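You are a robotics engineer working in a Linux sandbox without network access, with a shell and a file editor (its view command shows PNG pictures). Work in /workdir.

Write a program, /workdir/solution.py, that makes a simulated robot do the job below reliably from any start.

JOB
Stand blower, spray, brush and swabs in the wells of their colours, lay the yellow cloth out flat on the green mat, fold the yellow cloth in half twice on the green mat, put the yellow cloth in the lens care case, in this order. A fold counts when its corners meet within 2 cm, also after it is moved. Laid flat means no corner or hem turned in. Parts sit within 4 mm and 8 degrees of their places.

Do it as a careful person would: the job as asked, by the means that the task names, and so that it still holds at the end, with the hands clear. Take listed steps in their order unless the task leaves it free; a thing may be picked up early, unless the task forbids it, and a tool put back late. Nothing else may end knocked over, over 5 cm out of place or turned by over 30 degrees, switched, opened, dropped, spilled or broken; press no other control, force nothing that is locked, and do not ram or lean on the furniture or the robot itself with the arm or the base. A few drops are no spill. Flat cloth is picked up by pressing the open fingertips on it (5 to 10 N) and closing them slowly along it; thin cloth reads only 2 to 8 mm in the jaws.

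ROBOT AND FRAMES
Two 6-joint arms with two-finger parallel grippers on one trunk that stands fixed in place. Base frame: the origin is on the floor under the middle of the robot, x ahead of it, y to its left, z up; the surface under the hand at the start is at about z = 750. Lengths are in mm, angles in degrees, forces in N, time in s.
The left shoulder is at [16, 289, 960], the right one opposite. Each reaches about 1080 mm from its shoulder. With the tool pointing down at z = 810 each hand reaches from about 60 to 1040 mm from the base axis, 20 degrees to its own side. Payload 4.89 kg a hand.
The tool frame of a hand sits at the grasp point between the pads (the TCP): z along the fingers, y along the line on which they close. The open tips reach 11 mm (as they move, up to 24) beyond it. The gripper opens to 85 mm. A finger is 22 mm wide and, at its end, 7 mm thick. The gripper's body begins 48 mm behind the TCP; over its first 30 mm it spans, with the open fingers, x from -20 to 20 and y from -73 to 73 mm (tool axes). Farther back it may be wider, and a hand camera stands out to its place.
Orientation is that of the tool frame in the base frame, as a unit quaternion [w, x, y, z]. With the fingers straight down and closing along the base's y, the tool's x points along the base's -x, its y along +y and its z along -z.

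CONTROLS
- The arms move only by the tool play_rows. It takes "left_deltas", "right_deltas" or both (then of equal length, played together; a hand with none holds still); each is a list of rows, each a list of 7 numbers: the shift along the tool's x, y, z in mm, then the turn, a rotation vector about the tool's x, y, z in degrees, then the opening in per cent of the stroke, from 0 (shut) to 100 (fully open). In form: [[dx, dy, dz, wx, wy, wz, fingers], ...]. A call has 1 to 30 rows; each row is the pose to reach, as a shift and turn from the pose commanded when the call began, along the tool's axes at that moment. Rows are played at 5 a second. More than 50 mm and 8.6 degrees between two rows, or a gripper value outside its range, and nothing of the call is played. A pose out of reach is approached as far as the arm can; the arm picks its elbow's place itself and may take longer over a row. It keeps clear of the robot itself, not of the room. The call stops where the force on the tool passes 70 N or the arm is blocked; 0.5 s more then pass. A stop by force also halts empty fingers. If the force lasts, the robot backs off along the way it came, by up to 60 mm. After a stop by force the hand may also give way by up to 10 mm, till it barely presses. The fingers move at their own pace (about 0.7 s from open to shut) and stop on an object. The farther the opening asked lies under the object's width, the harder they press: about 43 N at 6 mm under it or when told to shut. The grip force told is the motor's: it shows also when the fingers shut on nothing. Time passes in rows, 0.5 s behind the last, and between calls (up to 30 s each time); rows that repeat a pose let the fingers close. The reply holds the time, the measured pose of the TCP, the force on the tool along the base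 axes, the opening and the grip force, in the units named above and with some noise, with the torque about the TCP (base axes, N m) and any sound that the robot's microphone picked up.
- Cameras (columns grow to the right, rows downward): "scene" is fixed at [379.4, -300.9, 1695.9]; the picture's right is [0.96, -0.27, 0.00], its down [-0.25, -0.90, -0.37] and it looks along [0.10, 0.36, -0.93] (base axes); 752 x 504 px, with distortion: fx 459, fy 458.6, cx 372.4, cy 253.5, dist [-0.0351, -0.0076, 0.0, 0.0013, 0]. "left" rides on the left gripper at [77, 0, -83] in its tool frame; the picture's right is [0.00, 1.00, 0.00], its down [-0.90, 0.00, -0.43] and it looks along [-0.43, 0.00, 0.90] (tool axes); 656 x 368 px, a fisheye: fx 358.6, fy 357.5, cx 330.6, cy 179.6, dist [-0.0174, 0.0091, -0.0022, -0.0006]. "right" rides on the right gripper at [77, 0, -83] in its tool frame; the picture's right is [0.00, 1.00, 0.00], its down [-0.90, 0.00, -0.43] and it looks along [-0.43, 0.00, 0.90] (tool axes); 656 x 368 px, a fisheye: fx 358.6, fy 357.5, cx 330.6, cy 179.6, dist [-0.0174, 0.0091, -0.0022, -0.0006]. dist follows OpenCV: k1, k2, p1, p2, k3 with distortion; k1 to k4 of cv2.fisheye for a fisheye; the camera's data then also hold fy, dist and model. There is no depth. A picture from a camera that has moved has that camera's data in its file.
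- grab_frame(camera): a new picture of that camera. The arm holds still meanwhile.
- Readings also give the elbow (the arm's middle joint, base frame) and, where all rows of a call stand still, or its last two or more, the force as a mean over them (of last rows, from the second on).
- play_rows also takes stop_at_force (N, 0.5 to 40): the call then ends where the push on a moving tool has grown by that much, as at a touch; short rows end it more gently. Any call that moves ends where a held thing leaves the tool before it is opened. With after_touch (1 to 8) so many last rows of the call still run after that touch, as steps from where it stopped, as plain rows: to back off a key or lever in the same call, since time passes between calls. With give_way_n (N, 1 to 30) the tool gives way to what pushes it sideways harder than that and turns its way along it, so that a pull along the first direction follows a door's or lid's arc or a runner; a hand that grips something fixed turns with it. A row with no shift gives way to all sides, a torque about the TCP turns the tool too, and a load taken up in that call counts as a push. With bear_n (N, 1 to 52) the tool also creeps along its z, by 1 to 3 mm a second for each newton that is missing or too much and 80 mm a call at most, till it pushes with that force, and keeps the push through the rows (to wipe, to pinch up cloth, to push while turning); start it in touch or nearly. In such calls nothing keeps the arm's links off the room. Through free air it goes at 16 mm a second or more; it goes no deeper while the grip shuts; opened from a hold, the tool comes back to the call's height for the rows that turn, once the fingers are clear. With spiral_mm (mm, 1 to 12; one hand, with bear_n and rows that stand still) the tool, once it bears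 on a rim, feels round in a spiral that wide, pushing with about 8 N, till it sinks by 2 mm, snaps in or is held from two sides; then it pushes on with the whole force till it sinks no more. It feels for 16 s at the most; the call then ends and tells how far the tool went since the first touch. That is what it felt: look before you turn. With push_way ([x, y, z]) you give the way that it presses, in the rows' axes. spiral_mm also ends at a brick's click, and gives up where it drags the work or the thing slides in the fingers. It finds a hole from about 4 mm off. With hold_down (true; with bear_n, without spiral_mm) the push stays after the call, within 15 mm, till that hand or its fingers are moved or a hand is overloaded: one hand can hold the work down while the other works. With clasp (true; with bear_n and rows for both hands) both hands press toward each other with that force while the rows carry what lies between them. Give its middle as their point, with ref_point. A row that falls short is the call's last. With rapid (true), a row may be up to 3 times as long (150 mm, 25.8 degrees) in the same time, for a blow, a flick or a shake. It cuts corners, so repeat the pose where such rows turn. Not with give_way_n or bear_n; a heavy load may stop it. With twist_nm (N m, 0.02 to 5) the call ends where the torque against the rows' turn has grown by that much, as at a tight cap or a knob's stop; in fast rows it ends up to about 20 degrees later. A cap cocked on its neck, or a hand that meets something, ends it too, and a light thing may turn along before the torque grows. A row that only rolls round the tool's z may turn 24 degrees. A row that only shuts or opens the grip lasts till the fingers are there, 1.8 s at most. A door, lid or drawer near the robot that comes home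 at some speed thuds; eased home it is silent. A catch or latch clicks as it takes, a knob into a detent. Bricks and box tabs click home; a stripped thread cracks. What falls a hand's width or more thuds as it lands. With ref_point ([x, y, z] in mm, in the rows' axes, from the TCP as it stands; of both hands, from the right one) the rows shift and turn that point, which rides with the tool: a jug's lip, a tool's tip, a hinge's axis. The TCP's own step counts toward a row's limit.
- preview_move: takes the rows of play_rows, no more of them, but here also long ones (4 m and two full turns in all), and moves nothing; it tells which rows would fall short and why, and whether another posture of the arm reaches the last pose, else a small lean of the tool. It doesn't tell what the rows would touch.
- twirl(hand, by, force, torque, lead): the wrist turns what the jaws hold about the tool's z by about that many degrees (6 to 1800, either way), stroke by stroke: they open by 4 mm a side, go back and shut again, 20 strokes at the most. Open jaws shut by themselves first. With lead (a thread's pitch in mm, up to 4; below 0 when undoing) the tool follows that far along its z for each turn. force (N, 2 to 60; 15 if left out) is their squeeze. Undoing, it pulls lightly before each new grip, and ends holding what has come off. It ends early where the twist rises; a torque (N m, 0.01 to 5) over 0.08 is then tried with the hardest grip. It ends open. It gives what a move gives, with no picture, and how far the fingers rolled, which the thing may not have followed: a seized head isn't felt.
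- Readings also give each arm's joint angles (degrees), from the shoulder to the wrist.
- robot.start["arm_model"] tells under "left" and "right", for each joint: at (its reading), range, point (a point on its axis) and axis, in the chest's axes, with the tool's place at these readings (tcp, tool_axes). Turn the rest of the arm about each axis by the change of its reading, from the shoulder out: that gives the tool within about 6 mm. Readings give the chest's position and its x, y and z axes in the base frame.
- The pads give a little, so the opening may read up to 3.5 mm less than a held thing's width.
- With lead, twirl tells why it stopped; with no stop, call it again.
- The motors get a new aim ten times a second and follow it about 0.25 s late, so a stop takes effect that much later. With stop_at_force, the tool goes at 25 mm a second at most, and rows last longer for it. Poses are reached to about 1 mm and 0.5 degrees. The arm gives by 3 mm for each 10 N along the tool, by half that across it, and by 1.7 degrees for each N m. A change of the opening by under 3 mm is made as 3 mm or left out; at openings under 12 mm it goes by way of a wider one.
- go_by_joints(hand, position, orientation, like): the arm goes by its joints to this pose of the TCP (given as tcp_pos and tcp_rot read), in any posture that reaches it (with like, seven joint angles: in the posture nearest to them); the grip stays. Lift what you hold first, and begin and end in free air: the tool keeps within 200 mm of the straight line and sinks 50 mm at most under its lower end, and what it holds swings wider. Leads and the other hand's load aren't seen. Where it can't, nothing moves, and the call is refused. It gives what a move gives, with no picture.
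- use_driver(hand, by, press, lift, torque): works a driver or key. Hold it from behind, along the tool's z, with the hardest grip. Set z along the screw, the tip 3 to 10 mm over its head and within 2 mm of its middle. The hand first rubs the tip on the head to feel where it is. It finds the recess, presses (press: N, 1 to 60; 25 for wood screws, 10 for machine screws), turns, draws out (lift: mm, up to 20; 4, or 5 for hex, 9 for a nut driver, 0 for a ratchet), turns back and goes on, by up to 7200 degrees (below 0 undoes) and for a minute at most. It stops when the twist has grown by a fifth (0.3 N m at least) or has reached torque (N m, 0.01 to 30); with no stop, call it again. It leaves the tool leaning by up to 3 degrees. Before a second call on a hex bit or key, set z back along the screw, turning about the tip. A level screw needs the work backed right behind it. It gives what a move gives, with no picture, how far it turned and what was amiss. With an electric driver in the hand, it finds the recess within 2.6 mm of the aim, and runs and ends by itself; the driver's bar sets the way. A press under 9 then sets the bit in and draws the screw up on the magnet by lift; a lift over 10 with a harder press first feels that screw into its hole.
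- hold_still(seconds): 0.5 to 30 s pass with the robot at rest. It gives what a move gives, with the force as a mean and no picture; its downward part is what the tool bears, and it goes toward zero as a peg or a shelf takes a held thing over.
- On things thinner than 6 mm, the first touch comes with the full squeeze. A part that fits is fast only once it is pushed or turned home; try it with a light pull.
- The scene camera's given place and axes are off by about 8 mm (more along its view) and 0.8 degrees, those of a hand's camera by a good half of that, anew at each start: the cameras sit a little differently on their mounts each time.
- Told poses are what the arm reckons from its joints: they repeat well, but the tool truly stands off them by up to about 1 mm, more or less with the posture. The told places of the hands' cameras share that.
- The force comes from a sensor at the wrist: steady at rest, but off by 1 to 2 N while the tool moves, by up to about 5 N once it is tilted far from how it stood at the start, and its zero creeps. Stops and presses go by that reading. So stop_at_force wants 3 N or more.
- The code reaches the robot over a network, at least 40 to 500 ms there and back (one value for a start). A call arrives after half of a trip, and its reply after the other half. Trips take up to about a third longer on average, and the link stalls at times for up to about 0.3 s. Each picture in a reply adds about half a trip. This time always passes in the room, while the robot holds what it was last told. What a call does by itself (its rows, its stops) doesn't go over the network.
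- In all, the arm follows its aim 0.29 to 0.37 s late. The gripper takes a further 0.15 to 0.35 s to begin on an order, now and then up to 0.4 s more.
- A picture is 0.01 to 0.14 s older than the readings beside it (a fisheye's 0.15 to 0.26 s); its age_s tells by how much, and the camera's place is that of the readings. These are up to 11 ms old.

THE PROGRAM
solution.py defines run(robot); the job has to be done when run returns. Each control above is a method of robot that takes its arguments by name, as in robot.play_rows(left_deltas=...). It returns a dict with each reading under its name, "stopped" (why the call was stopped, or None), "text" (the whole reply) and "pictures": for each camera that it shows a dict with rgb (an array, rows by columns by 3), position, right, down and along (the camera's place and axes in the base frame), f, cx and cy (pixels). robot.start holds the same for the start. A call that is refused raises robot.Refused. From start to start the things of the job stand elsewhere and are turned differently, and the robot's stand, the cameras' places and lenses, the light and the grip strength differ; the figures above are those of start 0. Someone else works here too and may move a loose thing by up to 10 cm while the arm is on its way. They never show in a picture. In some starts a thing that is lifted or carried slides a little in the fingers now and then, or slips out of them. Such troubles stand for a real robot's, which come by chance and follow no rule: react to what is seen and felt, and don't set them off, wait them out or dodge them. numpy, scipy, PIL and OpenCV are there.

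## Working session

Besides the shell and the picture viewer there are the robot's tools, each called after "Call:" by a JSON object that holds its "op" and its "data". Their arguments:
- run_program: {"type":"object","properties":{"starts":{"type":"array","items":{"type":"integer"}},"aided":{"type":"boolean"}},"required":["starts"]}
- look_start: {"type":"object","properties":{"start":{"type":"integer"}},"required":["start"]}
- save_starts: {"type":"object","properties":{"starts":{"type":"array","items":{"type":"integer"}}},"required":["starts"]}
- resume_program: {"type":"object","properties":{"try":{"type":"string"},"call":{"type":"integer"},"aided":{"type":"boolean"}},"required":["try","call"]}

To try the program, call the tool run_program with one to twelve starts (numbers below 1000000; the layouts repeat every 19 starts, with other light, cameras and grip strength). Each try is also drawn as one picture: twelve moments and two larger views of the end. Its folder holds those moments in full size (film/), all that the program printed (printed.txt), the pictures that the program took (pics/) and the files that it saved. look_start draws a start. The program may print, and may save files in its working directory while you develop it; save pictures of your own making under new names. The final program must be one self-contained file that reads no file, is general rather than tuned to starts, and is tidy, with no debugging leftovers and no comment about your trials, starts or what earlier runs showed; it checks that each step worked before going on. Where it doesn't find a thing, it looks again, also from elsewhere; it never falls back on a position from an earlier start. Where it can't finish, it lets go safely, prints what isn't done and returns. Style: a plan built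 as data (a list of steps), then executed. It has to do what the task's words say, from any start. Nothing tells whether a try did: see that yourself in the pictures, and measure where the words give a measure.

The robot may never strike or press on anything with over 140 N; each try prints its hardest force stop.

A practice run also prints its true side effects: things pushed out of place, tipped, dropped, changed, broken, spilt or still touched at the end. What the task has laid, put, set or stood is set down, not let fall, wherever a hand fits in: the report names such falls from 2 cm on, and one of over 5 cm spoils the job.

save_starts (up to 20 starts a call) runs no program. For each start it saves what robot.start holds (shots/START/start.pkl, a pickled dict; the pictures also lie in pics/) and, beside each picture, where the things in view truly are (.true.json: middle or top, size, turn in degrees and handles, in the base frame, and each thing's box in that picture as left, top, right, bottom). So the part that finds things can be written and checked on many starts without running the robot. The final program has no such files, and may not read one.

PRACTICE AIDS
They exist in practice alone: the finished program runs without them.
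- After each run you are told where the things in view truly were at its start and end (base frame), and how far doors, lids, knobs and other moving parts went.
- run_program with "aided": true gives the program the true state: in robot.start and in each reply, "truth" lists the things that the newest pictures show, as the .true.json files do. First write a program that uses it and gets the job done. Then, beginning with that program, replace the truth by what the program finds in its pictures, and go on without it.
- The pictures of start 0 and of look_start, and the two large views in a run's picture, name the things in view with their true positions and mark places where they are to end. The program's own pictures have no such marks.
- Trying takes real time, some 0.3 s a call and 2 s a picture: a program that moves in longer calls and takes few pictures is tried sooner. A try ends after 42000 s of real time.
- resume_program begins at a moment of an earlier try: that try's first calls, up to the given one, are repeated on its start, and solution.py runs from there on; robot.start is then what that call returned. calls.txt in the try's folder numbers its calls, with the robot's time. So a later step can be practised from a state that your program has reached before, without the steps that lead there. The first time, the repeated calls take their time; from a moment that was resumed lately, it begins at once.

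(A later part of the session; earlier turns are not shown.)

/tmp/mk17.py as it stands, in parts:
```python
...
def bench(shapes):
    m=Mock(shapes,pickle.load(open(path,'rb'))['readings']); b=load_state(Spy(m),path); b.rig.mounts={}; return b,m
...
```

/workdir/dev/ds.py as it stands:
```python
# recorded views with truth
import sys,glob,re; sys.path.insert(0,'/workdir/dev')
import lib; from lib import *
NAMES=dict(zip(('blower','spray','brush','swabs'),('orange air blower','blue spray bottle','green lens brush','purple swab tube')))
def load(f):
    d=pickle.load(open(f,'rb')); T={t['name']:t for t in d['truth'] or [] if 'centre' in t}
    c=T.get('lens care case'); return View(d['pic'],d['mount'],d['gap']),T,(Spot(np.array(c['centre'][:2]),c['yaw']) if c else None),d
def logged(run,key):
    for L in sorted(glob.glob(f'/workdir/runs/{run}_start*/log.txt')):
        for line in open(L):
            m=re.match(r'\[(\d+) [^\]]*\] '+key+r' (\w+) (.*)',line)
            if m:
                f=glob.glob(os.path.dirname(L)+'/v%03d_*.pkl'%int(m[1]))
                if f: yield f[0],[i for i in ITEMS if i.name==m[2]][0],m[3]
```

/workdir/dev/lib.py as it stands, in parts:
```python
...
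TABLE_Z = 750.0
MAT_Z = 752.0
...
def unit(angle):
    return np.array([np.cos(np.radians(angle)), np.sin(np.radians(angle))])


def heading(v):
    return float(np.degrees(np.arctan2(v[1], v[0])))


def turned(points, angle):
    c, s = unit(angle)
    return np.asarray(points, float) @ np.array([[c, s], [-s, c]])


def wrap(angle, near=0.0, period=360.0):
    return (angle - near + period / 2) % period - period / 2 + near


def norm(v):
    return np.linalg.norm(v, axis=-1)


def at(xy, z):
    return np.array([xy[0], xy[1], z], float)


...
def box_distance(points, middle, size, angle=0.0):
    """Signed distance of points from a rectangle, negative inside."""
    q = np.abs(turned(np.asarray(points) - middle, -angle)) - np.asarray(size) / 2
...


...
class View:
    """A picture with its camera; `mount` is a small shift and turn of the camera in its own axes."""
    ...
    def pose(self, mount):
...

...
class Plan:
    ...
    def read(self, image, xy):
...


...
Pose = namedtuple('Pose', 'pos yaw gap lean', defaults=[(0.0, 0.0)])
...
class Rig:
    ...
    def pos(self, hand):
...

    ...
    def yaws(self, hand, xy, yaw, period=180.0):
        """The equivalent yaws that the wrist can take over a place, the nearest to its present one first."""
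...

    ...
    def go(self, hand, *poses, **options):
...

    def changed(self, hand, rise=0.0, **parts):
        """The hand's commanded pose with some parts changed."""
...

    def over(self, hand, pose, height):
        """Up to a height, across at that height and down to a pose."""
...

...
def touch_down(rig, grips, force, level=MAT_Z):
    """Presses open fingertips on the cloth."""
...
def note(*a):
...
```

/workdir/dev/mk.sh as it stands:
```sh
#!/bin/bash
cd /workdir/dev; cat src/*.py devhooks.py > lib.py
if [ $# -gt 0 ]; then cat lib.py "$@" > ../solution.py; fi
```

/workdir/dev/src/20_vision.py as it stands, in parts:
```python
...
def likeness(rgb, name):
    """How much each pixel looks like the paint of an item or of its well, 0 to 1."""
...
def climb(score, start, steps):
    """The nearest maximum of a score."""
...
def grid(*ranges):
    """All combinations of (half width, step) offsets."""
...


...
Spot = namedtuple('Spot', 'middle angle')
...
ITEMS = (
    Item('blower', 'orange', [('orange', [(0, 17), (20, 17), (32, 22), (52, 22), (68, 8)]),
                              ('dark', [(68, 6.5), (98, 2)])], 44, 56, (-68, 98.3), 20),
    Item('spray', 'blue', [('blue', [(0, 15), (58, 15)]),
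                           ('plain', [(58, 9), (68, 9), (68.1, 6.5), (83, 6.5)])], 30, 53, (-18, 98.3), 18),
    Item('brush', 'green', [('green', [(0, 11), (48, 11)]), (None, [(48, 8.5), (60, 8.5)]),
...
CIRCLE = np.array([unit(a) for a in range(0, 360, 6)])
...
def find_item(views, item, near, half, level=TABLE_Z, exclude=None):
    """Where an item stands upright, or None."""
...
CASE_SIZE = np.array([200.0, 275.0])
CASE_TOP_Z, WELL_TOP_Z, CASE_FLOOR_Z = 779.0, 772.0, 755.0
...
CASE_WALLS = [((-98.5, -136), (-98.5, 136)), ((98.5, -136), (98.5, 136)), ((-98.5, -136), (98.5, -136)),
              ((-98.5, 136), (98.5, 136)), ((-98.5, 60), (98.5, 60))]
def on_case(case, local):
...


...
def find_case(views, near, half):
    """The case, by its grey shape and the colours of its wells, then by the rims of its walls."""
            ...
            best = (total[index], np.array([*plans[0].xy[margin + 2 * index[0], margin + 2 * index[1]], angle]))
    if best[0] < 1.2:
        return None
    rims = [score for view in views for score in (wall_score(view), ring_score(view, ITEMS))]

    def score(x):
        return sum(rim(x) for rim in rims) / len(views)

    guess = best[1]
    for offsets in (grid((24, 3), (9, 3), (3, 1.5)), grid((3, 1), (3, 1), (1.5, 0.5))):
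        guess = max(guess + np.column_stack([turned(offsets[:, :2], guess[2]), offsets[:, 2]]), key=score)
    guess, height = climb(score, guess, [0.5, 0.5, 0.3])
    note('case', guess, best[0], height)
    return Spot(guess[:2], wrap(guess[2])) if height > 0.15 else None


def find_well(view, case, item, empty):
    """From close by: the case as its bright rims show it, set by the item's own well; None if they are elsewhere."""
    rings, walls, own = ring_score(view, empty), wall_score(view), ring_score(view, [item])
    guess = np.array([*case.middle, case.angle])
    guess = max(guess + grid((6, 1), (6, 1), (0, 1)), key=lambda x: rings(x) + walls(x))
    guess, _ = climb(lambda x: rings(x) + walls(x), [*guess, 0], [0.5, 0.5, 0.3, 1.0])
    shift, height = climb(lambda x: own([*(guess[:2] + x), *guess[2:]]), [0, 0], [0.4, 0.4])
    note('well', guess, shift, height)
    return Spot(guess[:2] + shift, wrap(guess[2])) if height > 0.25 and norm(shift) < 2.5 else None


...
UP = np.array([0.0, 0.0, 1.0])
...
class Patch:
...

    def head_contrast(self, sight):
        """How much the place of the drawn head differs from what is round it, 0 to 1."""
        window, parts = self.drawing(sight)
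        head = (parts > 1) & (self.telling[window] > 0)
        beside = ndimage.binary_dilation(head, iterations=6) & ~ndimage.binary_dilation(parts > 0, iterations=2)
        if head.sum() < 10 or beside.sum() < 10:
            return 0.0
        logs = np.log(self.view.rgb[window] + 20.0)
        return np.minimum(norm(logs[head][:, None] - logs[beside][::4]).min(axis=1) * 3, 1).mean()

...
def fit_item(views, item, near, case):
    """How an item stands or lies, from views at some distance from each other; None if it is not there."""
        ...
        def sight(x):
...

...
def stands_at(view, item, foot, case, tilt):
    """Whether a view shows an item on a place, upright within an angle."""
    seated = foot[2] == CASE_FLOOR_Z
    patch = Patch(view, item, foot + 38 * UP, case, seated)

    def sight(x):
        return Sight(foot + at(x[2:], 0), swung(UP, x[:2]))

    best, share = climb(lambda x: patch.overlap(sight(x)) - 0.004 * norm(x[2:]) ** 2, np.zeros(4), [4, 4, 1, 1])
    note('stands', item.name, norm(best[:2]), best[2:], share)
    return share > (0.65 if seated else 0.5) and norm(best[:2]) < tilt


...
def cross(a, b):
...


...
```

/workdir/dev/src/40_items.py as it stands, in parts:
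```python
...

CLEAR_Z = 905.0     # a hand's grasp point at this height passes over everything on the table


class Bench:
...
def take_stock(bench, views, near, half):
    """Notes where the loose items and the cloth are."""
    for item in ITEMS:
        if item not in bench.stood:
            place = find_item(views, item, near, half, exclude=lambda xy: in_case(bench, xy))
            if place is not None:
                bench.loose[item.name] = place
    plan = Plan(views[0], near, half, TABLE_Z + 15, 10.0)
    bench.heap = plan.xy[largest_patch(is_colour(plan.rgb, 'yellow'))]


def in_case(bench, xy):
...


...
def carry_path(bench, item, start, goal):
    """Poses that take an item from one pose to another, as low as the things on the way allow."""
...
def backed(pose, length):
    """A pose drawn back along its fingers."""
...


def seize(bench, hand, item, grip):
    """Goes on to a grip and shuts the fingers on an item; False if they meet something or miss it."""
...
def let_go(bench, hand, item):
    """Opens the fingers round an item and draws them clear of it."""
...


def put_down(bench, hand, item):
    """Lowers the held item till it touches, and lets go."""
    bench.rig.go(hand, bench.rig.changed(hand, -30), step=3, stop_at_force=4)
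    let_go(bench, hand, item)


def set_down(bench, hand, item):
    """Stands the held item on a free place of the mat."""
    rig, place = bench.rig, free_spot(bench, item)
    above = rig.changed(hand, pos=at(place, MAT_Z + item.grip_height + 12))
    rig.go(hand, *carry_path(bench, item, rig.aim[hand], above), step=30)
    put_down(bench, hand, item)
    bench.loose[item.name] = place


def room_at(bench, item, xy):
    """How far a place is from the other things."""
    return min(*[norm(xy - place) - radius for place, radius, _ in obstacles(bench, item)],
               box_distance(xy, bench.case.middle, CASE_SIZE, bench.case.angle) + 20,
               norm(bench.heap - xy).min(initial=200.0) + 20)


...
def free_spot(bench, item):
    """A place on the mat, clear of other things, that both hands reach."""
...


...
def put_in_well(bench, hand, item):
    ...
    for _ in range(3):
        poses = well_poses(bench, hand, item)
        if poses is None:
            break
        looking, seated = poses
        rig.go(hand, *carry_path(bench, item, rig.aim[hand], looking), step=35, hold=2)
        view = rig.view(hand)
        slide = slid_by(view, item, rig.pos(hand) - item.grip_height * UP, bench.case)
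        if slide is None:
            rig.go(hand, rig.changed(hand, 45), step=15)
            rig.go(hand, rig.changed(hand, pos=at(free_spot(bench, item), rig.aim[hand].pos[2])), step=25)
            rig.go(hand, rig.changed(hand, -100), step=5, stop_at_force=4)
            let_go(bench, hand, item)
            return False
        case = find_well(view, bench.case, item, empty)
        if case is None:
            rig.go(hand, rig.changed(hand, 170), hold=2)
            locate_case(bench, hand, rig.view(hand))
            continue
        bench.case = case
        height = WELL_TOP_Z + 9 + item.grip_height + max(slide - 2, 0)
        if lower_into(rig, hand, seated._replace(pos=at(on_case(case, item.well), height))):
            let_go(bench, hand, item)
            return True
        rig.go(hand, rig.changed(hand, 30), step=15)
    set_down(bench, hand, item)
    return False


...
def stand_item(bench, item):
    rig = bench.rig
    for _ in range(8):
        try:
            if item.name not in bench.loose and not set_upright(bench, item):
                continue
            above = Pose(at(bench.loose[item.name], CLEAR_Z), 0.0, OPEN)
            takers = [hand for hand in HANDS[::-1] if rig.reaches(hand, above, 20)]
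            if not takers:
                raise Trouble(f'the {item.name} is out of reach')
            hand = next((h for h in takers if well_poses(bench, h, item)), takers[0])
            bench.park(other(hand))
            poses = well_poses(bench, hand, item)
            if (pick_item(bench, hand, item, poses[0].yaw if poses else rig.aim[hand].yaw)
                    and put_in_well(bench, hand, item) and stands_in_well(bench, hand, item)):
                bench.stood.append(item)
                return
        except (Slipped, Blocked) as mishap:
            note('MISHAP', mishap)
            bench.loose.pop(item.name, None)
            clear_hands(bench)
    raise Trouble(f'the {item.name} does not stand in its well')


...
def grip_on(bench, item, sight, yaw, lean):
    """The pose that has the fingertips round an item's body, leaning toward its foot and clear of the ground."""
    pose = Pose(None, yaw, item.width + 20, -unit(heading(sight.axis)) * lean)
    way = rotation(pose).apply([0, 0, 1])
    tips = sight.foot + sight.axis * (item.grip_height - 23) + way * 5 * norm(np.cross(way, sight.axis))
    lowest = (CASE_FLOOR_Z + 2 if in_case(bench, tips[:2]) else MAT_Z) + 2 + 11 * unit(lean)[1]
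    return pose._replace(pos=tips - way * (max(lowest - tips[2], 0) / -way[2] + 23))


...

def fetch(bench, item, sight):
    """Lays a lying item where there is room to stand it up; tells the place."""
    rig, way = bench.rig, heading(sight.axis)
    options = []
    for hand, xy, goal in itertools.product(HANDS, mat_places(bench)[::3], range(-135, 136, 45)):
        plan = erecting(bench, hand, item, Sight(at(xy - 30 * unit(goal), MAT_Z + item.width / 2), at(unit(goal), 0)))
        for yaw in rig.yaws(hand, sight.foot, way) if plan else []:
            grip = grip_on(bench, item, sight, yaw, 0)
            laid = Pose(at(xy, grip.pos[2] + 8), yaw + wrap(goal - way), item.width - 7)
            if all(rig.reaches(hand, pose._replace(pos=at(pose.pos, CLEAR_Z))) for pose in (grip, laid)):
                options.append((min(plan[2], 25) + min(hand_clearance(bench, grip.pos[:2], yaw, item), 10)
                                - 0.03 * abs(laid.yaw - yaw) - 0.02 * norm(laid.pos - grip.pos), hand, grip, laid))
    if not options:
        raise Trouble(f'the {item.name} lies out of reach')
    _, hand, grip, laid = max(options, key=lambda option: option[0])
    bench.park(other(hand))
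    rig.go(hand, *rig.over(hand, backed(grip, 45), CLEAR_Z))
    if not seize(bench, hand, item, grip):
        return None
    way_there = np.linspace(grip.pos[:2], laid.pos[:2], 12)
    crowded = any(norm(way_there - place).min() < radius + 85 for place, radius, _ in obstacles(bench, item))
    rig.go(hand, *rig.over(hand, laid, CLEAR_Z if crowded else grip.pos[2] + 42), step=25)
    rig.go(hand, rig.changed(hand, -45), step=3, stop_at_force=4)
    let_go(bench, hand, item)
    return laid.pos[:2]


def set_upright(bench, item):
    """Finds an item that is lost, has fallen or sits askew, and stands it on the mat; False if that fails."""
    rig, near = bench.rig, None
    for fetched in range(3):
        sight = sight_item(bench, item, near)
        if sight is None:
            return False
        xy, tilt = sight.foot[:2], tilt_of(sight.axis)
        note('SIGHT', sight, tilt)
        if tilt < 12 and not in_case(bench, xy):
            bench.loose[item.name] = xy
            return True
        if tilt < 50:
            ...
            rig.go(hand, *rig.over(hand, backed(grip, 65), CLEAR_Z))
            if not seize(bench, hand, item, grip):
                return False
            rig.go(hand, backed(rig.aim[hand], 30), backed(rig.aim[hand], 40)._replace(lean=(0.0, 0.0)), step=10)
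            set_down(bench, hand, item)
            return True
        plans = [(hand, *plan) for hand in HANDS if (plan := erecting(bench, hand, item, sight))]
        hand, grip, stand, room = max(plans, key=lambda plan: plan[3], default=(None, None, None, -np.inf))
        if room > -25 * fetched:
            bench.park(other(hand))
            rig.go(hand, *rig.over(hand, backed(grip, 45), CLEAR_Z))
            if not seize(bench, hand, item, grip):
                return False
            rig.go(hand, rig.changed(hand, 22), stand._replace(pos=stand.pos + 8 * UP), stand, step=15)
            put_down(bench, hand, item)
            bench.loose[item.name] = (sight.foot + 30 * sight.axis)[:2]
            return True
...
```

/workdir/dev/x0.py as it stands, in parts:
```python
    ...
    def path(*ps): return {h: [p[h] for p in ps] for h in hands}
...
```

View /tmp/m.jpg

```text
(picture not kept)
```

```bash
cd /workdir; python3 - <<'EOF'
p='dev/src/20_vision.py'; s=open(p).read()
a=s.index('    def filled(self'); b=s.index('    def head_contrast')
s=s[:a]+s[b:]
s=s.replace("best[2:], share, patch.filled(sight(best)))","best[2:], share)").replace("return min(share, patch.filled(sight(best))) > 0.5 and","return share > (0.65 if seated else 0.5) and")
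open(p,'w').write(s)
EOF
dev/mk.sh; cat > /tmp/c.py <<'EOF'
import sys; sys.path.insert(0,'/workdir/dev')
from ds import *
last=[]; lib.note=lambda *a: last.append(a)
res=[]
for L in sorted(glob.glob('/workdir/runs/023_start*/log.txt')):
    for line in open(L):
        m=re.match(r'\[(\d+) [^\]]*\] case \[(.*?)\] (\S+) (\S+)',line)
        if not m: continue
        f=glob.glob(os.path.dirname(L)+'/v%03d_*.pkl'%int(m[1]))
        if not f: continue
        v,T,c,d=load(f[0])
        if c is None: continue
        g=np.array(m[2].split(),float); e=turned(g[:2]-c.middle,-c.angle)
        res.append((round(float(norm(e)),1),e.round().tolist(),round(wrap(g[2]-c.angle),1),m[3],m[4],f[0][18:]))
res.sort(reverse=True); print(len(res)); [print(r) for r in res[:25]]
print(np.percentile([float(r[4]) for r in res if r[0]<4],[0,5,25,50,100]))
EOF
python3 /tmp/c.py
```

```text
265
(34.7, [-31.0, -15.0], -16.1, '1.36', '0.24', 'start139/v460_left.pkl')
(21.6, [-1.0, 22.0], -0.3, '1.55', '0.17', 'start134/v107_right.pkl')
(21.3, [-1.0, 21.0], 0.0, '1.65', '0.16', 'start145/v160_left.pkl')
(20.0, [-1.0, 20.0], -0.2, '2.1', '0.16', 'start135/v215_left.pkl')
(19.7, [-2.0, 20.0], 0.2, '2.1', '0.17', 'start145/v211_left.pkl')
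(19.6, [-2.0, 19.0], 0.4, '2.09', '0.2', 'start145/v100_left.pkl')
(19.5, [-0.0, 19.0], 0.4, '2.02', '0.21', 'start146/v149_left.pkl')
(19.3, [-0.0, 19.0], 0.5, '1.99', '0.2', 'start146/v328_left.pkl')
(19.3, [-1.0, 19.0], 0.7, '1.97', '0.16', 'start133/v125_left.pkl')
(18.5, [-0.0, 19.0], -0.1, '1.97', '0.15', 'start133/v206_left.pkl')
(14.1, [11.0, -8.0], 6.1, '2.44', '0.28', 'start141/v100_right.pkl')
(2.4, [-1.0, 2.0], 0.5, '2.67', '0.81', 'start136/v168_left.pkl')
(2.4, [-2.0, 2.0], 0.2, '2.56', '0.83', 'start136/v161_left.pkl')
(2.2, [1.0, 2.0], 0.7, '2.27', '0.87', 'start146/v027_left.pkl')
(2.2, [-1.0, 2.0], 0.3, '2.36', '0.67', 'start136/v163_left.pkl')
(2.2, [-1.0, 2.0], -0.4, '2.68', '0.8', 'start136/v178_left.pkl')
(2.0, [2.0, 1.0], 0.3, '2.62', '0.85', 'start143/v181_left.pkl')
(2.0, [-1.0, 2.0], -0.3, '2.82', '0.53', 'start136/v226_right.pkl')
(2.0, [-1.0, 1.0], 0.2, '2.35', '0.86', 'start136/v043_left.pkl')
(2.0, [-2.0, 1.0], -0.4, '2.94', '0.92', 'start136/v180_left.pkl')
(2.0, [-2.0, 1.0], -0.5, '2.1', '0.74', 'start135/v120_left.pkl')
(1.9, [2.0, 0.0], 0.5, '1.68', '0.61', 'start143/v096_left.pkl')
(1.9, [-1.0, 2.0], 0.3, '1.68', '0.66', 'start136/v028_left.pkl')
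(1.9, [-1.0, 2.0], -0.4, '2.82', '0.54', 'start136/v214_right.pkl')
(1.9, [-1.0, 2.0], -0.4, '2.82', '0.53', 'start136/v196_right.pkl')
[0.42 0.46 0.51 0.63 1.15]
```

```bash
cd /workdir; python3 - <<'EOF'
p='dev/src/20_vision.py'; s=open(p).read()
old=s[s.index("    guess = best[1]\n"):s.index("def find_well")]
new='''    for reach in ((24, 9, 3), (33, 33, 7.5)):
        guess = best[1]
        for offsets in (grid(*zip(reach, (3, 3, 1.5))), grid((3, 1), (3, 1), (1.5, 0.5))):
            guess = max(guess + np.column_stack([turned(offsets[:, :2], guess[2]), offsets[:, 2]]), key=score)
        guess, height = climb(score, guess, [0.5, 0.5, 0.3])
        note('case', guess, best[0], height)
        if height > 0.33:
            return Spot(guess[:2], wrap(guess[2]))
    return None


'''
s=s.replace(old,new); open(p,'w').write(s)
EOF
dev/mk.sh; cat > /tmp/c2.py <<'EOF'
import sys; sys.path.insert(0,'/workdir/dev')
from ds import *
last=[]; lib.note=lambda *a: last.append(a)
for f in 'start139/v460_left start134/v107_right start145/v160_left start135/v215_left start145/v211_left start145/v100_left start146/v149_left start146/v328_left start133/v125_left start133/v206_left start141/v100_right'.split():
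    v,T,c,d=load('/workdir/runs/023_'+f+'.pkl'); t0=time.time(); g=find_case([v],c.middle+[3,3],130)
    print(f,g and (turned(g.middle-c.middle,-c.angle).round(),round(wrap(g.angle-c.angle),1)),last[-1][3],round(time.time()-t0,1))
EOF
python3 /tmp/c2.py; grep -h -m1 "] case " runs/023_start*/log.txt runs/017_start*/log.txt | awk '{print $NF}' | sort -n | tr '\n' ' '; grep -h "] case " runs/017_start*/log.txt runs/018_start*/log.txt runs/019_start*/log.txt runs/022_start*/log.txt| awk '{print $NF}' | sort -n | head -40 | tr '\n' ' '
```

```text
start139/v460_left (array([0., 1.]), 0.7) 0.7538782358169556 0.4
start134/v107_right (array([-0.,  2.]), -0.6) 0.4796716570854187 1.8
start145/v160_left (array([-1.,  1.]), -0.1) 0.485541433095932 1.7
start135/v215_left (array([-1.,  1.]), -0.5) 0.6108129024505615 1.8
start145/v211_left (array([-1.,  1.]), -0.0) 0.5939423441886902 1.6
start145/v100_left (array([-1.,  1.]), -0.0) 0.721419632434845 1.6
start146/v149_left (array([-0.,  1.]), -0.1) 0.770548939704895 1.6
start146/v328_left (array([-0.,  0.]), 0.2) 0.7910014390945435 0.3
start133/v125_left (array([-0., -0.]), 0.3) 0.7090820074081421 1.6
start133/v206_left (array([-0., -0.]), -0.5) 0.6016669273376465 1.5
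start141/v100_right (array([ 0., -1.]), 0.1) 0.9155696630477905 0.3
0.75 0.8 0.8 0.86 0.86 0.9 0.93 0.93 0.93 0.98 1.01 1.02 1.03 1.04 1.06 1.08 1.08 1.1 1.1 1.1 1.18 1.18 1.21 1.21 0.37 0.42 0.43 0.51 0.56 0.57 0.6 0.62 0.62 0.67 0.67 0.68 0.68 0.69 0.69 0.73 0.73 0.74 0.74 0.75 0.75 0.75 0.76 0.76 0.76 0.76 0.77 0.78 0.78 0.79 0.79 0.8 0.81 0.81 0.81 0.82 0.82 0.82 0.83 0.83 
```

```bash
cd /workdir; cat > /tmp/o.py <<'EOF'
import sys; sys.path.insert(0,'/workdir/dev')
from ds import *
last=[]; lib.note=lambda *a: last.append(a)
it=ITEMS[0]
vs=[load(glob.glob('/workdir/runs/023_start139/v%03d_*.pkl'%k)[0]) for k in (37,39)]
t=vs[0][1][NAMES['blower']]; print(t['centre'],t['tilt'],t['yaw'])
s=fit_item([x[0] for x in vs],it,np.array(t['centre'][:2]),vs[0][2]); print(s and (s.foot+s.axis*49,s.axis),last[-1])
errs=[]
for run in ('023','017'):
  for f,item,txt in logged(run,'item'):
    if item is not it: continue
    v,T,c,d=load(f); t=T.get(NAMES['blower'])
    if not t or t['tilt']>5 or v.eye[2]>1000 or c is None: continue
    p=np.array(t['centre'][:2]); g=find_item([v],it,p+[5,5],130,exclude=lambda xy: box_distance(xy,c.middle,CASE_SIZE,c.angle)<8); sc=last[-1][3]
    ok=g is not None and stands_at(v,it,at(g,TABLE_Z),c,15)
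    errs.append((f[14:],None if g is None else round(float(norm(g-p)),1),round(float(sc),2),ok,round(float(last[-1][2]),1) if g is not None else 0,round(float(last[-1][4]),2) if g is not None else 0))
print(len(errs)); print(sorted(errs,key=lambda e:-(e[1] if e[1] is not None else 99))[:5]); print([e for e in errs if not e[3]]); print(sorted(e[5] for e in errs)[:8], sorted(e[4] for e in errs)[-8:])
EOF
time python3 /tmp/o.py
```

```text
[723.0, 215.0, 781.0] 81 134.0
(array([722.88, 215.93, 781.98]), array([-0.98, -0.09,  0.19])) ('fits', [(0.85, 0.82, array([714., 214., 788.]), array([ 0.93,  0.13, -0.34])), (0.84, 0.82, array([714., 215., 787.]), array([ 0.95,  0.08, -0.31])), (1.11, 0.93, array([771., 220., 773.]), array([-0.98, -0.09,  0.19]))])
71
[('017_start0/v028_right.pkl', None, 0.04, False, 0, 0), ('017_start16/v027_left.pkl', None, 0.03, False, 0, 0), ('017_start21/v039_left.pkl', None, 0.02, False, 0, 0), ('017_start27/v027_right.pkl', None, 0.03, False, 0, 0), ('017_start32/v027_left.pkl', None, 0.02, False, 0, 0)]
[('017_start0/v028_right.pkl', None, 0.04, False, 0, 0), ('017_start16/v027_left.pkl', None, 0.03, False, 0, 0), ('017_start21/v039_left.pkl', None, 0.02, False, 0, 0), ('017_start27/v027_right.pkl', None, 0.03, False, 0, 0), ('017_start32/v027_left.pkl', None, 0.02, False, 0, 0), ('017_start44/v028_left.pkl', None, 0.06, False, 0, 0), ('017_start5/v027_left.pkl', None, 0.02, False, 0, 0), ('017_start53/v027_left.pkl', None, 0.03, False, 0, 0), ('017_start68/v027_left.pkl', None, 0.03, False, 0, 0), ('017_start74/v014_right.pkl', None, 0.15, False, 0, 0), ('017_start74/v037_right.pkl', None, 0.18, False, 0, 0)]
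[0, 0, 0, 0, 0, 0, 0, 0] [0.9, 1.0, 1.0, 1.0, 1.1, 1.3, 1.3, 1.5]
real	0m21.473s
user	0m20.966s
sys	0m0.835s
```

```bash
cd /workdir; grep -n "item blower" runs/017_start74/log.txt | head; cat > /tmp/o2.py <<'EOF'
import sys; sys.path.insert(0,'/workdir/dev')
from ds import *
tiles=[]
for f in ('v014_right','v037_right'):
    v,T,c,d=load('/workdir/runs/017_start74/'+f+'.pkl'); print(T[NAMES['blower']])
    tiles.append(np.vstack([v.rgb,np.dstack([likeness(v.rgb,'orange')*255]*3).astype(np.uint8)]))
cv2.imwrite('/tmp/m.jpg',np.hstack(tiles)[...,::-1])
EOF
python3 /tmp/o2.py
```

```text
7:[11 13.0|77] item blower [ 853. -288.] 0.39
15:[14 40.6|189] item blower [ 932.8  -397.37] 0.24
22:[20 52.5|233] item blower [ 662. -475.] 0.42
29:[23 74.6|313] item blower [ 660.04 -476.05] 0.77
32:[25 76.2|321] item blower [ 661.45 -474.41] 0.8
48:[37 115.8|481] item blower [682.87 158.24] 0.55
53:[39 120.0|496] item blower [682.11 156.71] 0.42
{'name': 'orange air blower', 'centre': [661.0, -475.0, 799.0], 'size': [44.0, 44.0, 98.0], 'yaw': 91.0, 'tilt': 0, 'foot_top_z': [750.0, 848.0]}
{'name': 'orange air blower', 'centre': [683.0, 158.0, 806.0], 'size': [44.0, 44.0, 98.0], 'yaw': 92.0, 'tilt': 1, 'foot_top_z': [757.0, 855.0]}
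```

View /tmp/m.jpg

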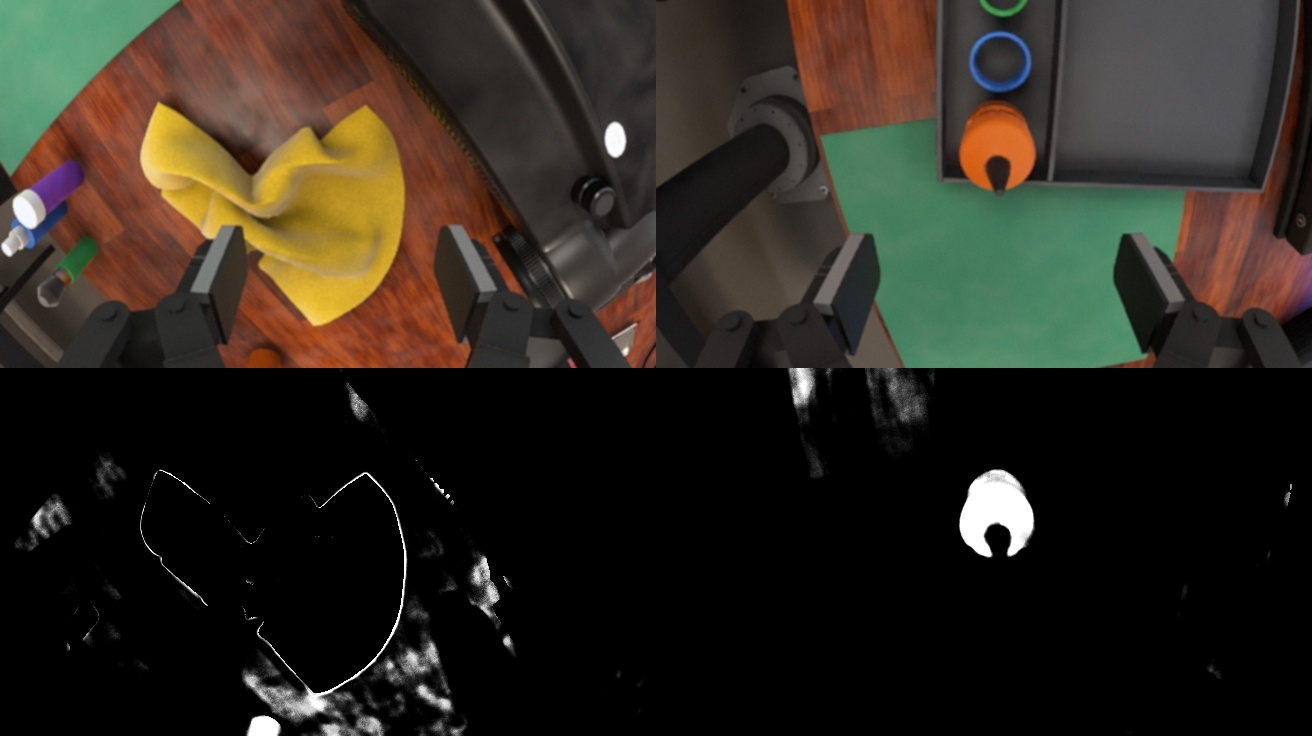

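```bash
cd /workdir; ls runs/023_start133 | head -8; ls runs/023_start133/pics | head -24 | tr '\n' ' '; cat runs/023_start133/pics/$(ls runs/023_start133/pics | grep json | head -1) | head -c 700
```

```text
calls.txt
film
film.png
log.txt
pics
printed.txt
solution.py
state_0.pkl
000_left.json 000_left.png 000_right.json 000_right.png 000_scene.json 000_scene.png 002_scene.json 002_scene.png 004_left.json 004_left.png 005_right.json 005_right.png 008_left.json 008_left.png 009_right.json 009_right.png 011_left.json 011_left.png 012_right.json 012_right.png 017_right.json 017_right.png 020_right.json 020_right.png {"position": [450.5, 188.5, 1078.3], "right": [0.0001, 1.0, 0.0003], "down": [0.9024, -0.0002, 0.4309], "along": [0.4309, 0.0002, -0.9024], "f": 358.6, "cx": 330.6, "cy": 179.6, "fy": 357.5, "dist": [-0.0174, 0.0091, -0.0022, -0.0006], "model": "fisheye", "age_s": 0.224}
```

```bash
cd /workdir; cat > /tmp/sv.py <<'EOF'
import sys; sys.path.insert(0,'/workdir/dev')
from ds import *
import json
from PIL import Image
last=[]; lib.note=lambda *a: last.append(a)
for D in sorted(glob.glob('/workdir/runs/023_start*')+glob.glob('/workdir/runs/017_start*')):
    st=D+'/state_0.pkl'
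    if not os.path.exists(st):
        c=sorted(glob.glob(D+'/state_*.pkl'))
        if not c: continue
        st=c[0]
    d=pickle.load(open(st,'rb')); mat=Spot(*d['bench']['mat'][1]); 
    fs=[f for f in sorted(glob.glob(D+'/pics/*.png')) if not os.path.basename(f).startswith('000')][:7]
    views=[]
    for f in fs:
        j=json.load(open(f[:-4]+'.json')); j={k:(np.array(v) if isinstance(v,list) else v) for k,v in j.items()}; j['rgb']=np.array(Image.open(f).convert('RGB')); name=f.split('_')[-1][:-4]
        views.append(View(j,d['mounts'][name]))
    v,T,c,_=load(sorted(glob.glob(D+'/v*.pkl'))[0])
    import truth as TR
    s=int(D.split('start')[1]); tt=[t for t in TR.load(s%19) if t['name']==NAMES['blower']][0] if False else None
    case=find_case(views[:1]+views[1::2],mat.middle+[0,250],300)
    g=find_item(views[:1]+views[2::2],ITEMS[0],mat.middle+[0,-280],300,exclude=lambda xy: box_distance(xy,case.middle,CASE_SIZE,case.angle)<8)
    t=T.get(NAMES['blower']); print(D[14:],g,round(float(last[-1][3]),2),t and t['centre'])
EOF
PYTHONPATH=/workdir python3 /tmp/sv.py
```

```text
Traceback (most recent call last):
  File "/tmp/sv.py", line 2, in <module>
    from ds import *
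  File "/workdir/dev/ds.py", line 3, in <module>
    import lib; from lib import *
    ^^^^^^^^^^
  File "/workdir/dev/lib.py", line 11, in <module>
    import cv2
ModuleNotFoundError: No module named 'cv2'
```

```bash
cd /workdir; sed -i '/import truth as TR/d; /TR.load/d' /tmp/sv.py; python3 /tmp/sv.py
```

```text
017_start0 [ 426.45 -238.34] 0.45 [425.0, -238.0, 799.0]
017_start16 [ 589.31 -202.53] 0.52 [590.0, -203.0, 799.0]
017_start21 [ 570.14 -324.59] 0.55 [570.0, -324.0, 799.0]
017_start27 [ 434.07 -193.82] 0.68 [434.0, -193.0, 799.0]
017_start32 [ 633.38 -133.61] 0.65 [633.0, -134.0, 799.0]
017_start44 [ 616.   -219.45] 0.56 [614.0, -219.0, 799.0]
017_start48 [ 551.37 -217.66] 0.54 [550.0, -219.0, 799.0]
017_start5 [ 535.36 -199.21] 0.55 [534.0, -201.0, 799.0]
017_start53 [ 427.21 -242.36] 0.57 [426.0, -242.0, 799.0]
017_start61 [ 439.58 -152.64] 0.52 [439.0, -151.0, 799.0]
017_start68 [ 485.17 -207.41] 0.56 [485.0, -208.0, 799.0]
017_start74 [ 859.48 -289.93] 0.32 [661.0, -475.0, 799.0]
023_start133 [ 425.69 -238.36] 0.59 [425.0, -238.0, 799.0]
023_start134 [ 445.53 -234.39] 0.56 [445.0, -235.0, 799.0]
023_start135 [ 569.46 -323.95] 0.51 [570.0, -324.0, 799.0]
023_start136 [ 615.75 -123.62] 0.59 [616.0, -124.0, 799.0]
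023_start137 [ 439.9  -151.37] 0.58 [439.0, -151.0, 799.0]
023_start139 [ 615.26 -218.68] 0.52 [614.0, -219.0, 799.0]
023_start141 [ 434.84 -193.23] 0.62 [434.0, -193.0, 799.0]
023_start143 [ 551.07 -219.31] 0.57 [550.0, -219.0, 799.0]
023_start145 [441.79 -81.32] 0.56 [442.0, -82.0, 799.0]
023_start146 [ 633.84 -133.76] 0.65 [633.0, -134.0, 799.0]
023_start148 [ 427.44 -240.63] 0.57 [426.0, -242.0, 799.0]
023_start151 [ 489.49 -271.19] 0.44 [489.0, -273.0, 799.0]
```

```bash
cd /workdir; python3 - <<'EOF'
p='dev/src/40_items.py'; s=open(p).read()
old=s[s.index("def put_down("):s.index("def room_at(")]
new='''def put_down(bench, hand, item):
    """Lowers the held item till it touches, and lets go."""
    bench.rig.go(hand, bench.rig.changed(hand, -45), step=4, stop_at_force=4)
    let_go(bench, hand, item)


def set_down(bench, hand, item):
    """Stands the held item on a free place of the mat; it may hang lower in the fingers than it was taken."""
    rig, place = bench.rig, free_spot(bench, item)
    above = rig.changed(hand, pos=at(place, MAT_Z + item.grip_height + 10))
    rig.go(hand, *[pose._replace(pos=pose.pos + 25 * UP) for pose in carry_path(bench, item, rig.aim[hand], above)], step=30)
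    put_down(bench, hand, item)
    bench.loose[item.name] = place


'''
s=s.replace(old,new)
old=s[s.index("        if slide is None:\n"):s.index("        case = find_well(view")]
s=s.replace(old,"        if slide is None:\n            break\n")
s=s.replace('''        rig.go(hand, rig.changed(hand, 30), step=15)
    set_down(bench, hand, item)''','''        rig.go(hand, rig.changed(hand, 30), step=15)
        break
    set_down(bench, hand, item)''')
s=s.replace('''    for _ in range(8):
        try:
            if item.name not in bench.loose and''','''    for _ in range(ITEM_TRIES):
        try:
            if item.name not in bench.loose and''')
s=s.replace('''CLEAR_Z = 905.0     # a hand's grasp point at this height passes over everything on the table
''','''CLEAR_Z = 905.0     # a hand's grasp point at this height passes over everything on the table
ITEM_TRIES = 8
''')
s=s.replace('''    for item in ITEMS:
        if not stands_at(view, item, at(on_case(case, item.well), CASE_FLOOR_Z), case, 6.5):''','''    for item in list(bench.stood):
        if not stands_at(view, item, at(on_case(case, item.well), CASE_FLOOR_Z), case, 6.5):''')
s=s.replace("way * 5 * norm(np.cross(way, sight.axis))","way * 13 * norm(np.cross(way, sight.axis))")
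old=s[s.index("def fetch("):s.index("    rig, way = bench.rig, heading(sight.axis)")]
new='''def finger_rooms(bench, grip):
    """How far the left and the right finger of an upright hand are from the case's walls and wells."""
    rims = [np.linspace(a, b, 100) for a, b in CASE_WALLS] + [item.well + item.well_radius * CIRCLE for item in ITEMS]
    return [box_distance(on_case(bench.case, np.concatenate(rims)), grip.pos[:2] + unit(grip.yaw + side) * (grip.gap / 2 + 5),
                         (22, 10), grip.yaw).min() for side in (90, -90)]


def roll_aside(bench, hand, item, sight, way):
    """Rolls a lying item along a heading under the fingertips; tells the place."""
    rig, body = bench.rig, sight.foot + 35 * sight.axis
    touch_down(rig, {hand: Pose(at(body[:2] + unit(way), CLEAR_Z), rig.yaws(hand, body, way)[0], 14.0)}, 3, body[2] + item.width / 2)
    rig.go(hand, rig.changed(hand, pos=rig.aim[hand].pos + at(unit(way) * 42, 0)), step=4, bear_n=3)
    rig.go(hand, rig.changed(hand, 60), step=20)
    return body[:2] + unit(way) * 25


def fetch(bench, item, sight):
    """Lays a lying item where there is room to stand it up, or rolls it to where it can be taken; tells the place."""
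'''
s=s.replace(old,new)
old=s[s.index("    rig.go(hand, *rig.over(hand, backed(grip, 45), CLEAR_Z))\n    if not seize(bench, hand, item, grip):\n        return None"):s.index("    way_there = ")]
new='''    rig.go(hand, *rig.over(hand, backed(grip, 45), CLEAR_Z))
    left, right = finger_rooms(bench, grip)
    note('rooms', left, right)
    if min(left, right) < 1 or not seize(bench, hand, item, grip):
        return roll_aside(bench, hand, item, sight, grip.yaw + (90 if left > right else -90))
'''
s=s.replace(old,new)
s=s.replace("    for fetched in range(3):\n","    for fetched in range(4):\n").replace("if room > -25 * fetched:","if room > -25 * min(fetched, 2) and not in_case(bench, xy):")
open(p,'w').write(s)
EOF
cat dev/cz.py | head -30; grep -E "TAUT|TRUE|outline|GAPS" runs/023_start136/log.txt | cut -c1-220 | tail -32; ls runs/023_start136/v2[3-9]* runs/023_start136/v3* | xargs -n1 basename | tr '\n' ' '
```

```text
# cz.py COLS HALF STEP run:start:from:to | files : contrast-stretched top views with true corners (z in label)
import sys; sys.path.insert(0,'/workdir/dev')
from cm import *
def tile2(f,half,step):
    d=pickle.load(open(f,'rb')); v=View(d['pic'],d['mount'],d['gap'])
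    t=[x for x in (d['truth'] or []) if x['name']=='yellow cloth']
    p=Plan(v,[600,0],500,754,4.0); c=p.xy[largest_patch(is_colour(p.rgb,'yellow'))].mean(0)
    p=Plan(v,c,half,754,step); y=is_colour(p.rgb,'yellow'); g=p.rgb[...,1].astype(float); m=np.median(g[y]); s=np.clip(150+(g/m-1)*420,0,255)
    im=np.where(y[...,None],np.dstack([s,s,s*0.6]),p.rgb*0.45).astype(np.uint8)
    im=np.ascontiguousarray(im[::-1,::-1]); n=len(im)-1
    px=lambda q:(int(n-(q[1]-p.origin[1])/step),int(n-(q[0]-p.origin[0])/step))
    if t:
        for k,q in enumerate(t[0]['own_corners']):
            q2=v.on_level(v.project(np.array([q],float)),754)[0]
            cv2.circle(im,px(q2),2,(255,0,0),-1); cv2.putText(im,f'{q[2]-753:.0f}',(px(q2)[0]+3,px(q2)[1]-3),0,0.4,(0,255,255),1)
    cv2.putText(im,f.split('/')[-2][4:]+' '+f.split('/')[-1][:4]+(' %.2f top %d'%(t[0]['lies_open'],t[0]['top_z']-753) if t else ''),(4,12),0,0.42,(255,255,255),1)
    return im
if __name__=='__main__':
    cols,half,step=int(sys.argv[1]),float(sys.argv[2]),float(sys.argv[3]); fs=[]
    for a in sys.argv[4:]:
        if ':' in a:
            r,s,*k=a.split(':'); f=seen_files(r,s); fs+=f[int(k[0]):(int(k[1]) if len(k)>1 and k[1] else None)] if k else f
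        else: fs.append(a)
    sheet([tile2(f,half,step) for f in fs],cols)
[342 758.0|3899] TRUE seen [[544, 170, 713], [542, -71, 713], [739, -72, 753], [738, 171, 753]] open 0.86 top 758.0 sides [241.0, 201.0, 243.0, 198.0]
[342 758.0|3899] outline area 0.85 [632.36  48.85] [214.96 252.04] 0.0 [([533, -75], 107, 0.8, 10), ([739, -73], 89, 0.5, 1), ([737, 172], 95, 0.9, 2), ([531, 173], 89, 1.6, 12)]
[353 778.2|4035] TRUE seen [[532, 126, 742], [577, -109, 753], [817, -63, 753], [758, 173, 753]] open 0.99 top 762.0 sides [240.0, 244.0, 243.0, 231.0]
[353 778.2|4035] outline area 1.0 [669.25  32.86] [252.65 249.3 ] 11.28 [([575, -109], 93, 0.8, 1), ([817, -64], 86, 0.7, 1), ([763, 172], 100, 1.6, 5), ([529, 129], 104, 1.1, 4)]
[370 814.3|4311] TRUE seen [[614, 173, 755], [615, -68, 753], [620, -72, 758], [624, 168, 762]] open 0.49 top 769.0 sides [241.0, 8.0, 240.0, 13.0]
[370 814.3|4311] outline area 0.52 [669.72  52.08] [129. 250.] 0.0 [([615, -72], 97, 1.0, 4), ([730, -70], 94, 1.3, 110), ([732, 176], 91, 1.9, 108), ([612, 171], 104, 2.1, 2)]
[370 814.3|4311] TRUE fold1 [[614, 173, 755], [615, -68, 753], [620, -72, 758], [624, 168, 762]] open 0.49 top 769.0 sides [241.0, 8.0, 240.0, 13.0]
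[370 814.3|4311] GAPS fold1 [241, 245, 13, 8, 236, 240] [129. 250.]
[384 838.6|4426] TRUE seen [[542, 144, 755], [592, -86, 753], [596, -89, 759], [552, 142, 762]] open 0.49 top 769.0 sides [235.0, 8.0, 235.0, 12.0]
[384 838.6|4426] outline area 0.5 [619.92  38.61] [128.14 247.98] 10.88 [([595, -91], 104, 1.9, 2), ([703, -71], 89, 2.5, 108), ([654, 168], 94, 2.9, 106), ([542, 144], 105, 2.2, 1)]
[384 838.6|4426] TRUE pushed [[542, 144, 755], [592, -86, 753], [596, -89, 759], [552, 142, 762]] open 0.49 top 769.0 sides [235.0, 8.0, 235.0, 12.0]
[384 838.6|4426] GAPS pushed [235, 239, 12, 8, 232, 235] [128.14 247.98]
[396 854.9|4501] TRUE seen [[535, 143, 755], [589, -87, 753], [592, -91, 759], [545, 141, 762]] open 0.5 top 768.0 sides [236.0, 8.0, 237.0, 12.0]
[396 854.9|4501] outline area 0.5 [614.44  36.31] [128.43 249.51] 12.85 [([593, -92], 106, 2.2, 2), ([699, -72], 90, 3.2, 108), ([648, 168], 96, 2.7, 106), ([533, 141], 100, 2.4, 2)]
[396 854.9|4501] TRUE pushed [[535, 143, 755], [589, -87, 753], [592, -91, 759], [545, 141, 762]] open 0.5 top 768.0 sides [236.0, 8.0, 237.0, 12.0]
[396 854.9|4501] GAPS pushed [236, 241, 12, 8, 232, 237] [128.43 249.51]
[408 870.5|4572] TRUE seen [[535, 143, 755], [589, -87, 753], [593, -91, 759], [545, 141, 762]] open 0.49 top 770.0 sides [236.0, 8.0, 237.0, 12.0]
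[408 870.5|4572] outline area 0.5 [614.26  35.8 ] [128.84 249.74] 12.56 [([593, -92], 108, 1.9, 1), ([698, -73], 89, 3.2, 107), ([648, 168], 95, 2.7, 107), ([534, 141], 100, 2.2, 1)]
[408 870.5|4572] TRUE pushed [[535, 143, 755], [589, -87, 753], [593, -91, 759], [545, 141, 762]] open 0.49 top 770.0 sides [236.0, 8.0, 237.0, 12.0]
[408 870.5|4572] GAPS pushed [236, 241, 12, 8, 232, 237] [128.84 249.74]
[420 886.1|4653] TRUE seen [[535, 143, 755], [589, -87, 753], [593, -91, 759], [545, 141, 762]] open 0.49 top 770.0 sides [236.0, 8.0, 237.0, 12.0]
[420 886.1|4653] outline area 0.5 [614.19  35.94] [128.28 249.35] 12.21 [([593, -92], 104, 2.4, 1), ([698, -73], 88, 3.3, 106), ([648, 167], 95, 2.9, 106), ([533, 141], 99, 2.7, 2)]
[420 886.1|4653] TRUE pushed [[535, 143, 755], [589, -87, 753], [593, -91, 759], [545, 141, 762]] open 0.49 top 770.0 sides [236.0, 8.0, 237.0, 12.0]
[420 886.1|4653] GAPS pushed [236, 241, 12, 8, 232, 237] [128.28 249.35]
[432 901.7|4730] TRUE seen [[535, 143, 755], [589, -87, 753], [593, -91, 759], [545, 141, 762]] open 0.49 top 770.0 sides [236.0, 8.0, 237.0, 12.0]
[432 901.7|4730] outline area 0.5 [614.13  35.9 ] [128.82 249.29] 12.54 [([593, -92], 106, 2.2, 1), ([698, -73], 88, 3.4, 107), ([648, 168], 96, 2.9, 106), ([534, 141], 99, 2.4, 1)]
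[432 901.7|4730] TRUE pushed [[535, 143, 755], [589, -87, 753], [593, -91, 759], [545, 141, 762]] open 0.49 top 770.0 sides [236.0, 8.0, 237.0, 12.0]
[432 901.7|4730] GAPS pushed [236, 241, 12, 8, 232, 237] [128.82 249.29]
[444 917.3|4832] TRUE seen [[535, 143, 755], [589, -87, 753], [593, -91, 759], [545, 141, 762]] open 0.49 top 770.0 sides [236.0, 8.0, 237.0, 12.0]
[444 917.3|4832] outline area 0.5 [614.38  35.91] [128.19 249.73] 12.66 [([593, -92], 105, 2.2, 1), ([698, -73], 88, 3.2, 106), ([648, 168], 94, 2.7, 107), ([534, 141], 100, 2.5, 1)]
[444 917.3|4832] TRUE pushed [[535, 143, 755], [589, -87, 753], [593, -91, 759], [545, 141, 762]] open 0.49 top 770.0 sides [236.0, 8.0, 237.0, 12.0]
[444 917.3|4832] GAPS pushed [236, 241, 12, 8, 232, 237] [128.19 249.73]
v230_left.pkl v232_right.pkl v235_right.pkl v246_left.pkl v247_right.pkl v257_left.pkl v258_right.pkl v271_left.pkl v272_right.pkl v285_left.pkl v286_right.pkl v288_left.pkl v289_right.pkl v296_left.pkl v297_right.pkl v310_left.pkl v311_right.pkl v313_left.pkl v314_right.pkl v321_left.pkl v322_right.pkl v324_left.pkl v325_right.pkl v338_left.pkl v339_right.pkl v341_left.pkl v342_right.pkl v349_left.pkl v350_right.pkl v352_left.pkl v353_right.pkl v355_left.pkl v356_right.pkl v369_left.pkl v370_right.pkl v374_left.pkl v375_right.pkl v380_left.pkl v383_left.pkl v384_right.pkl v386_left.pkl v387_right.pkl v392_left.pkl v395_left.pkl v396_right.pkl v398_left.pkl v399_right.pkl 
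```

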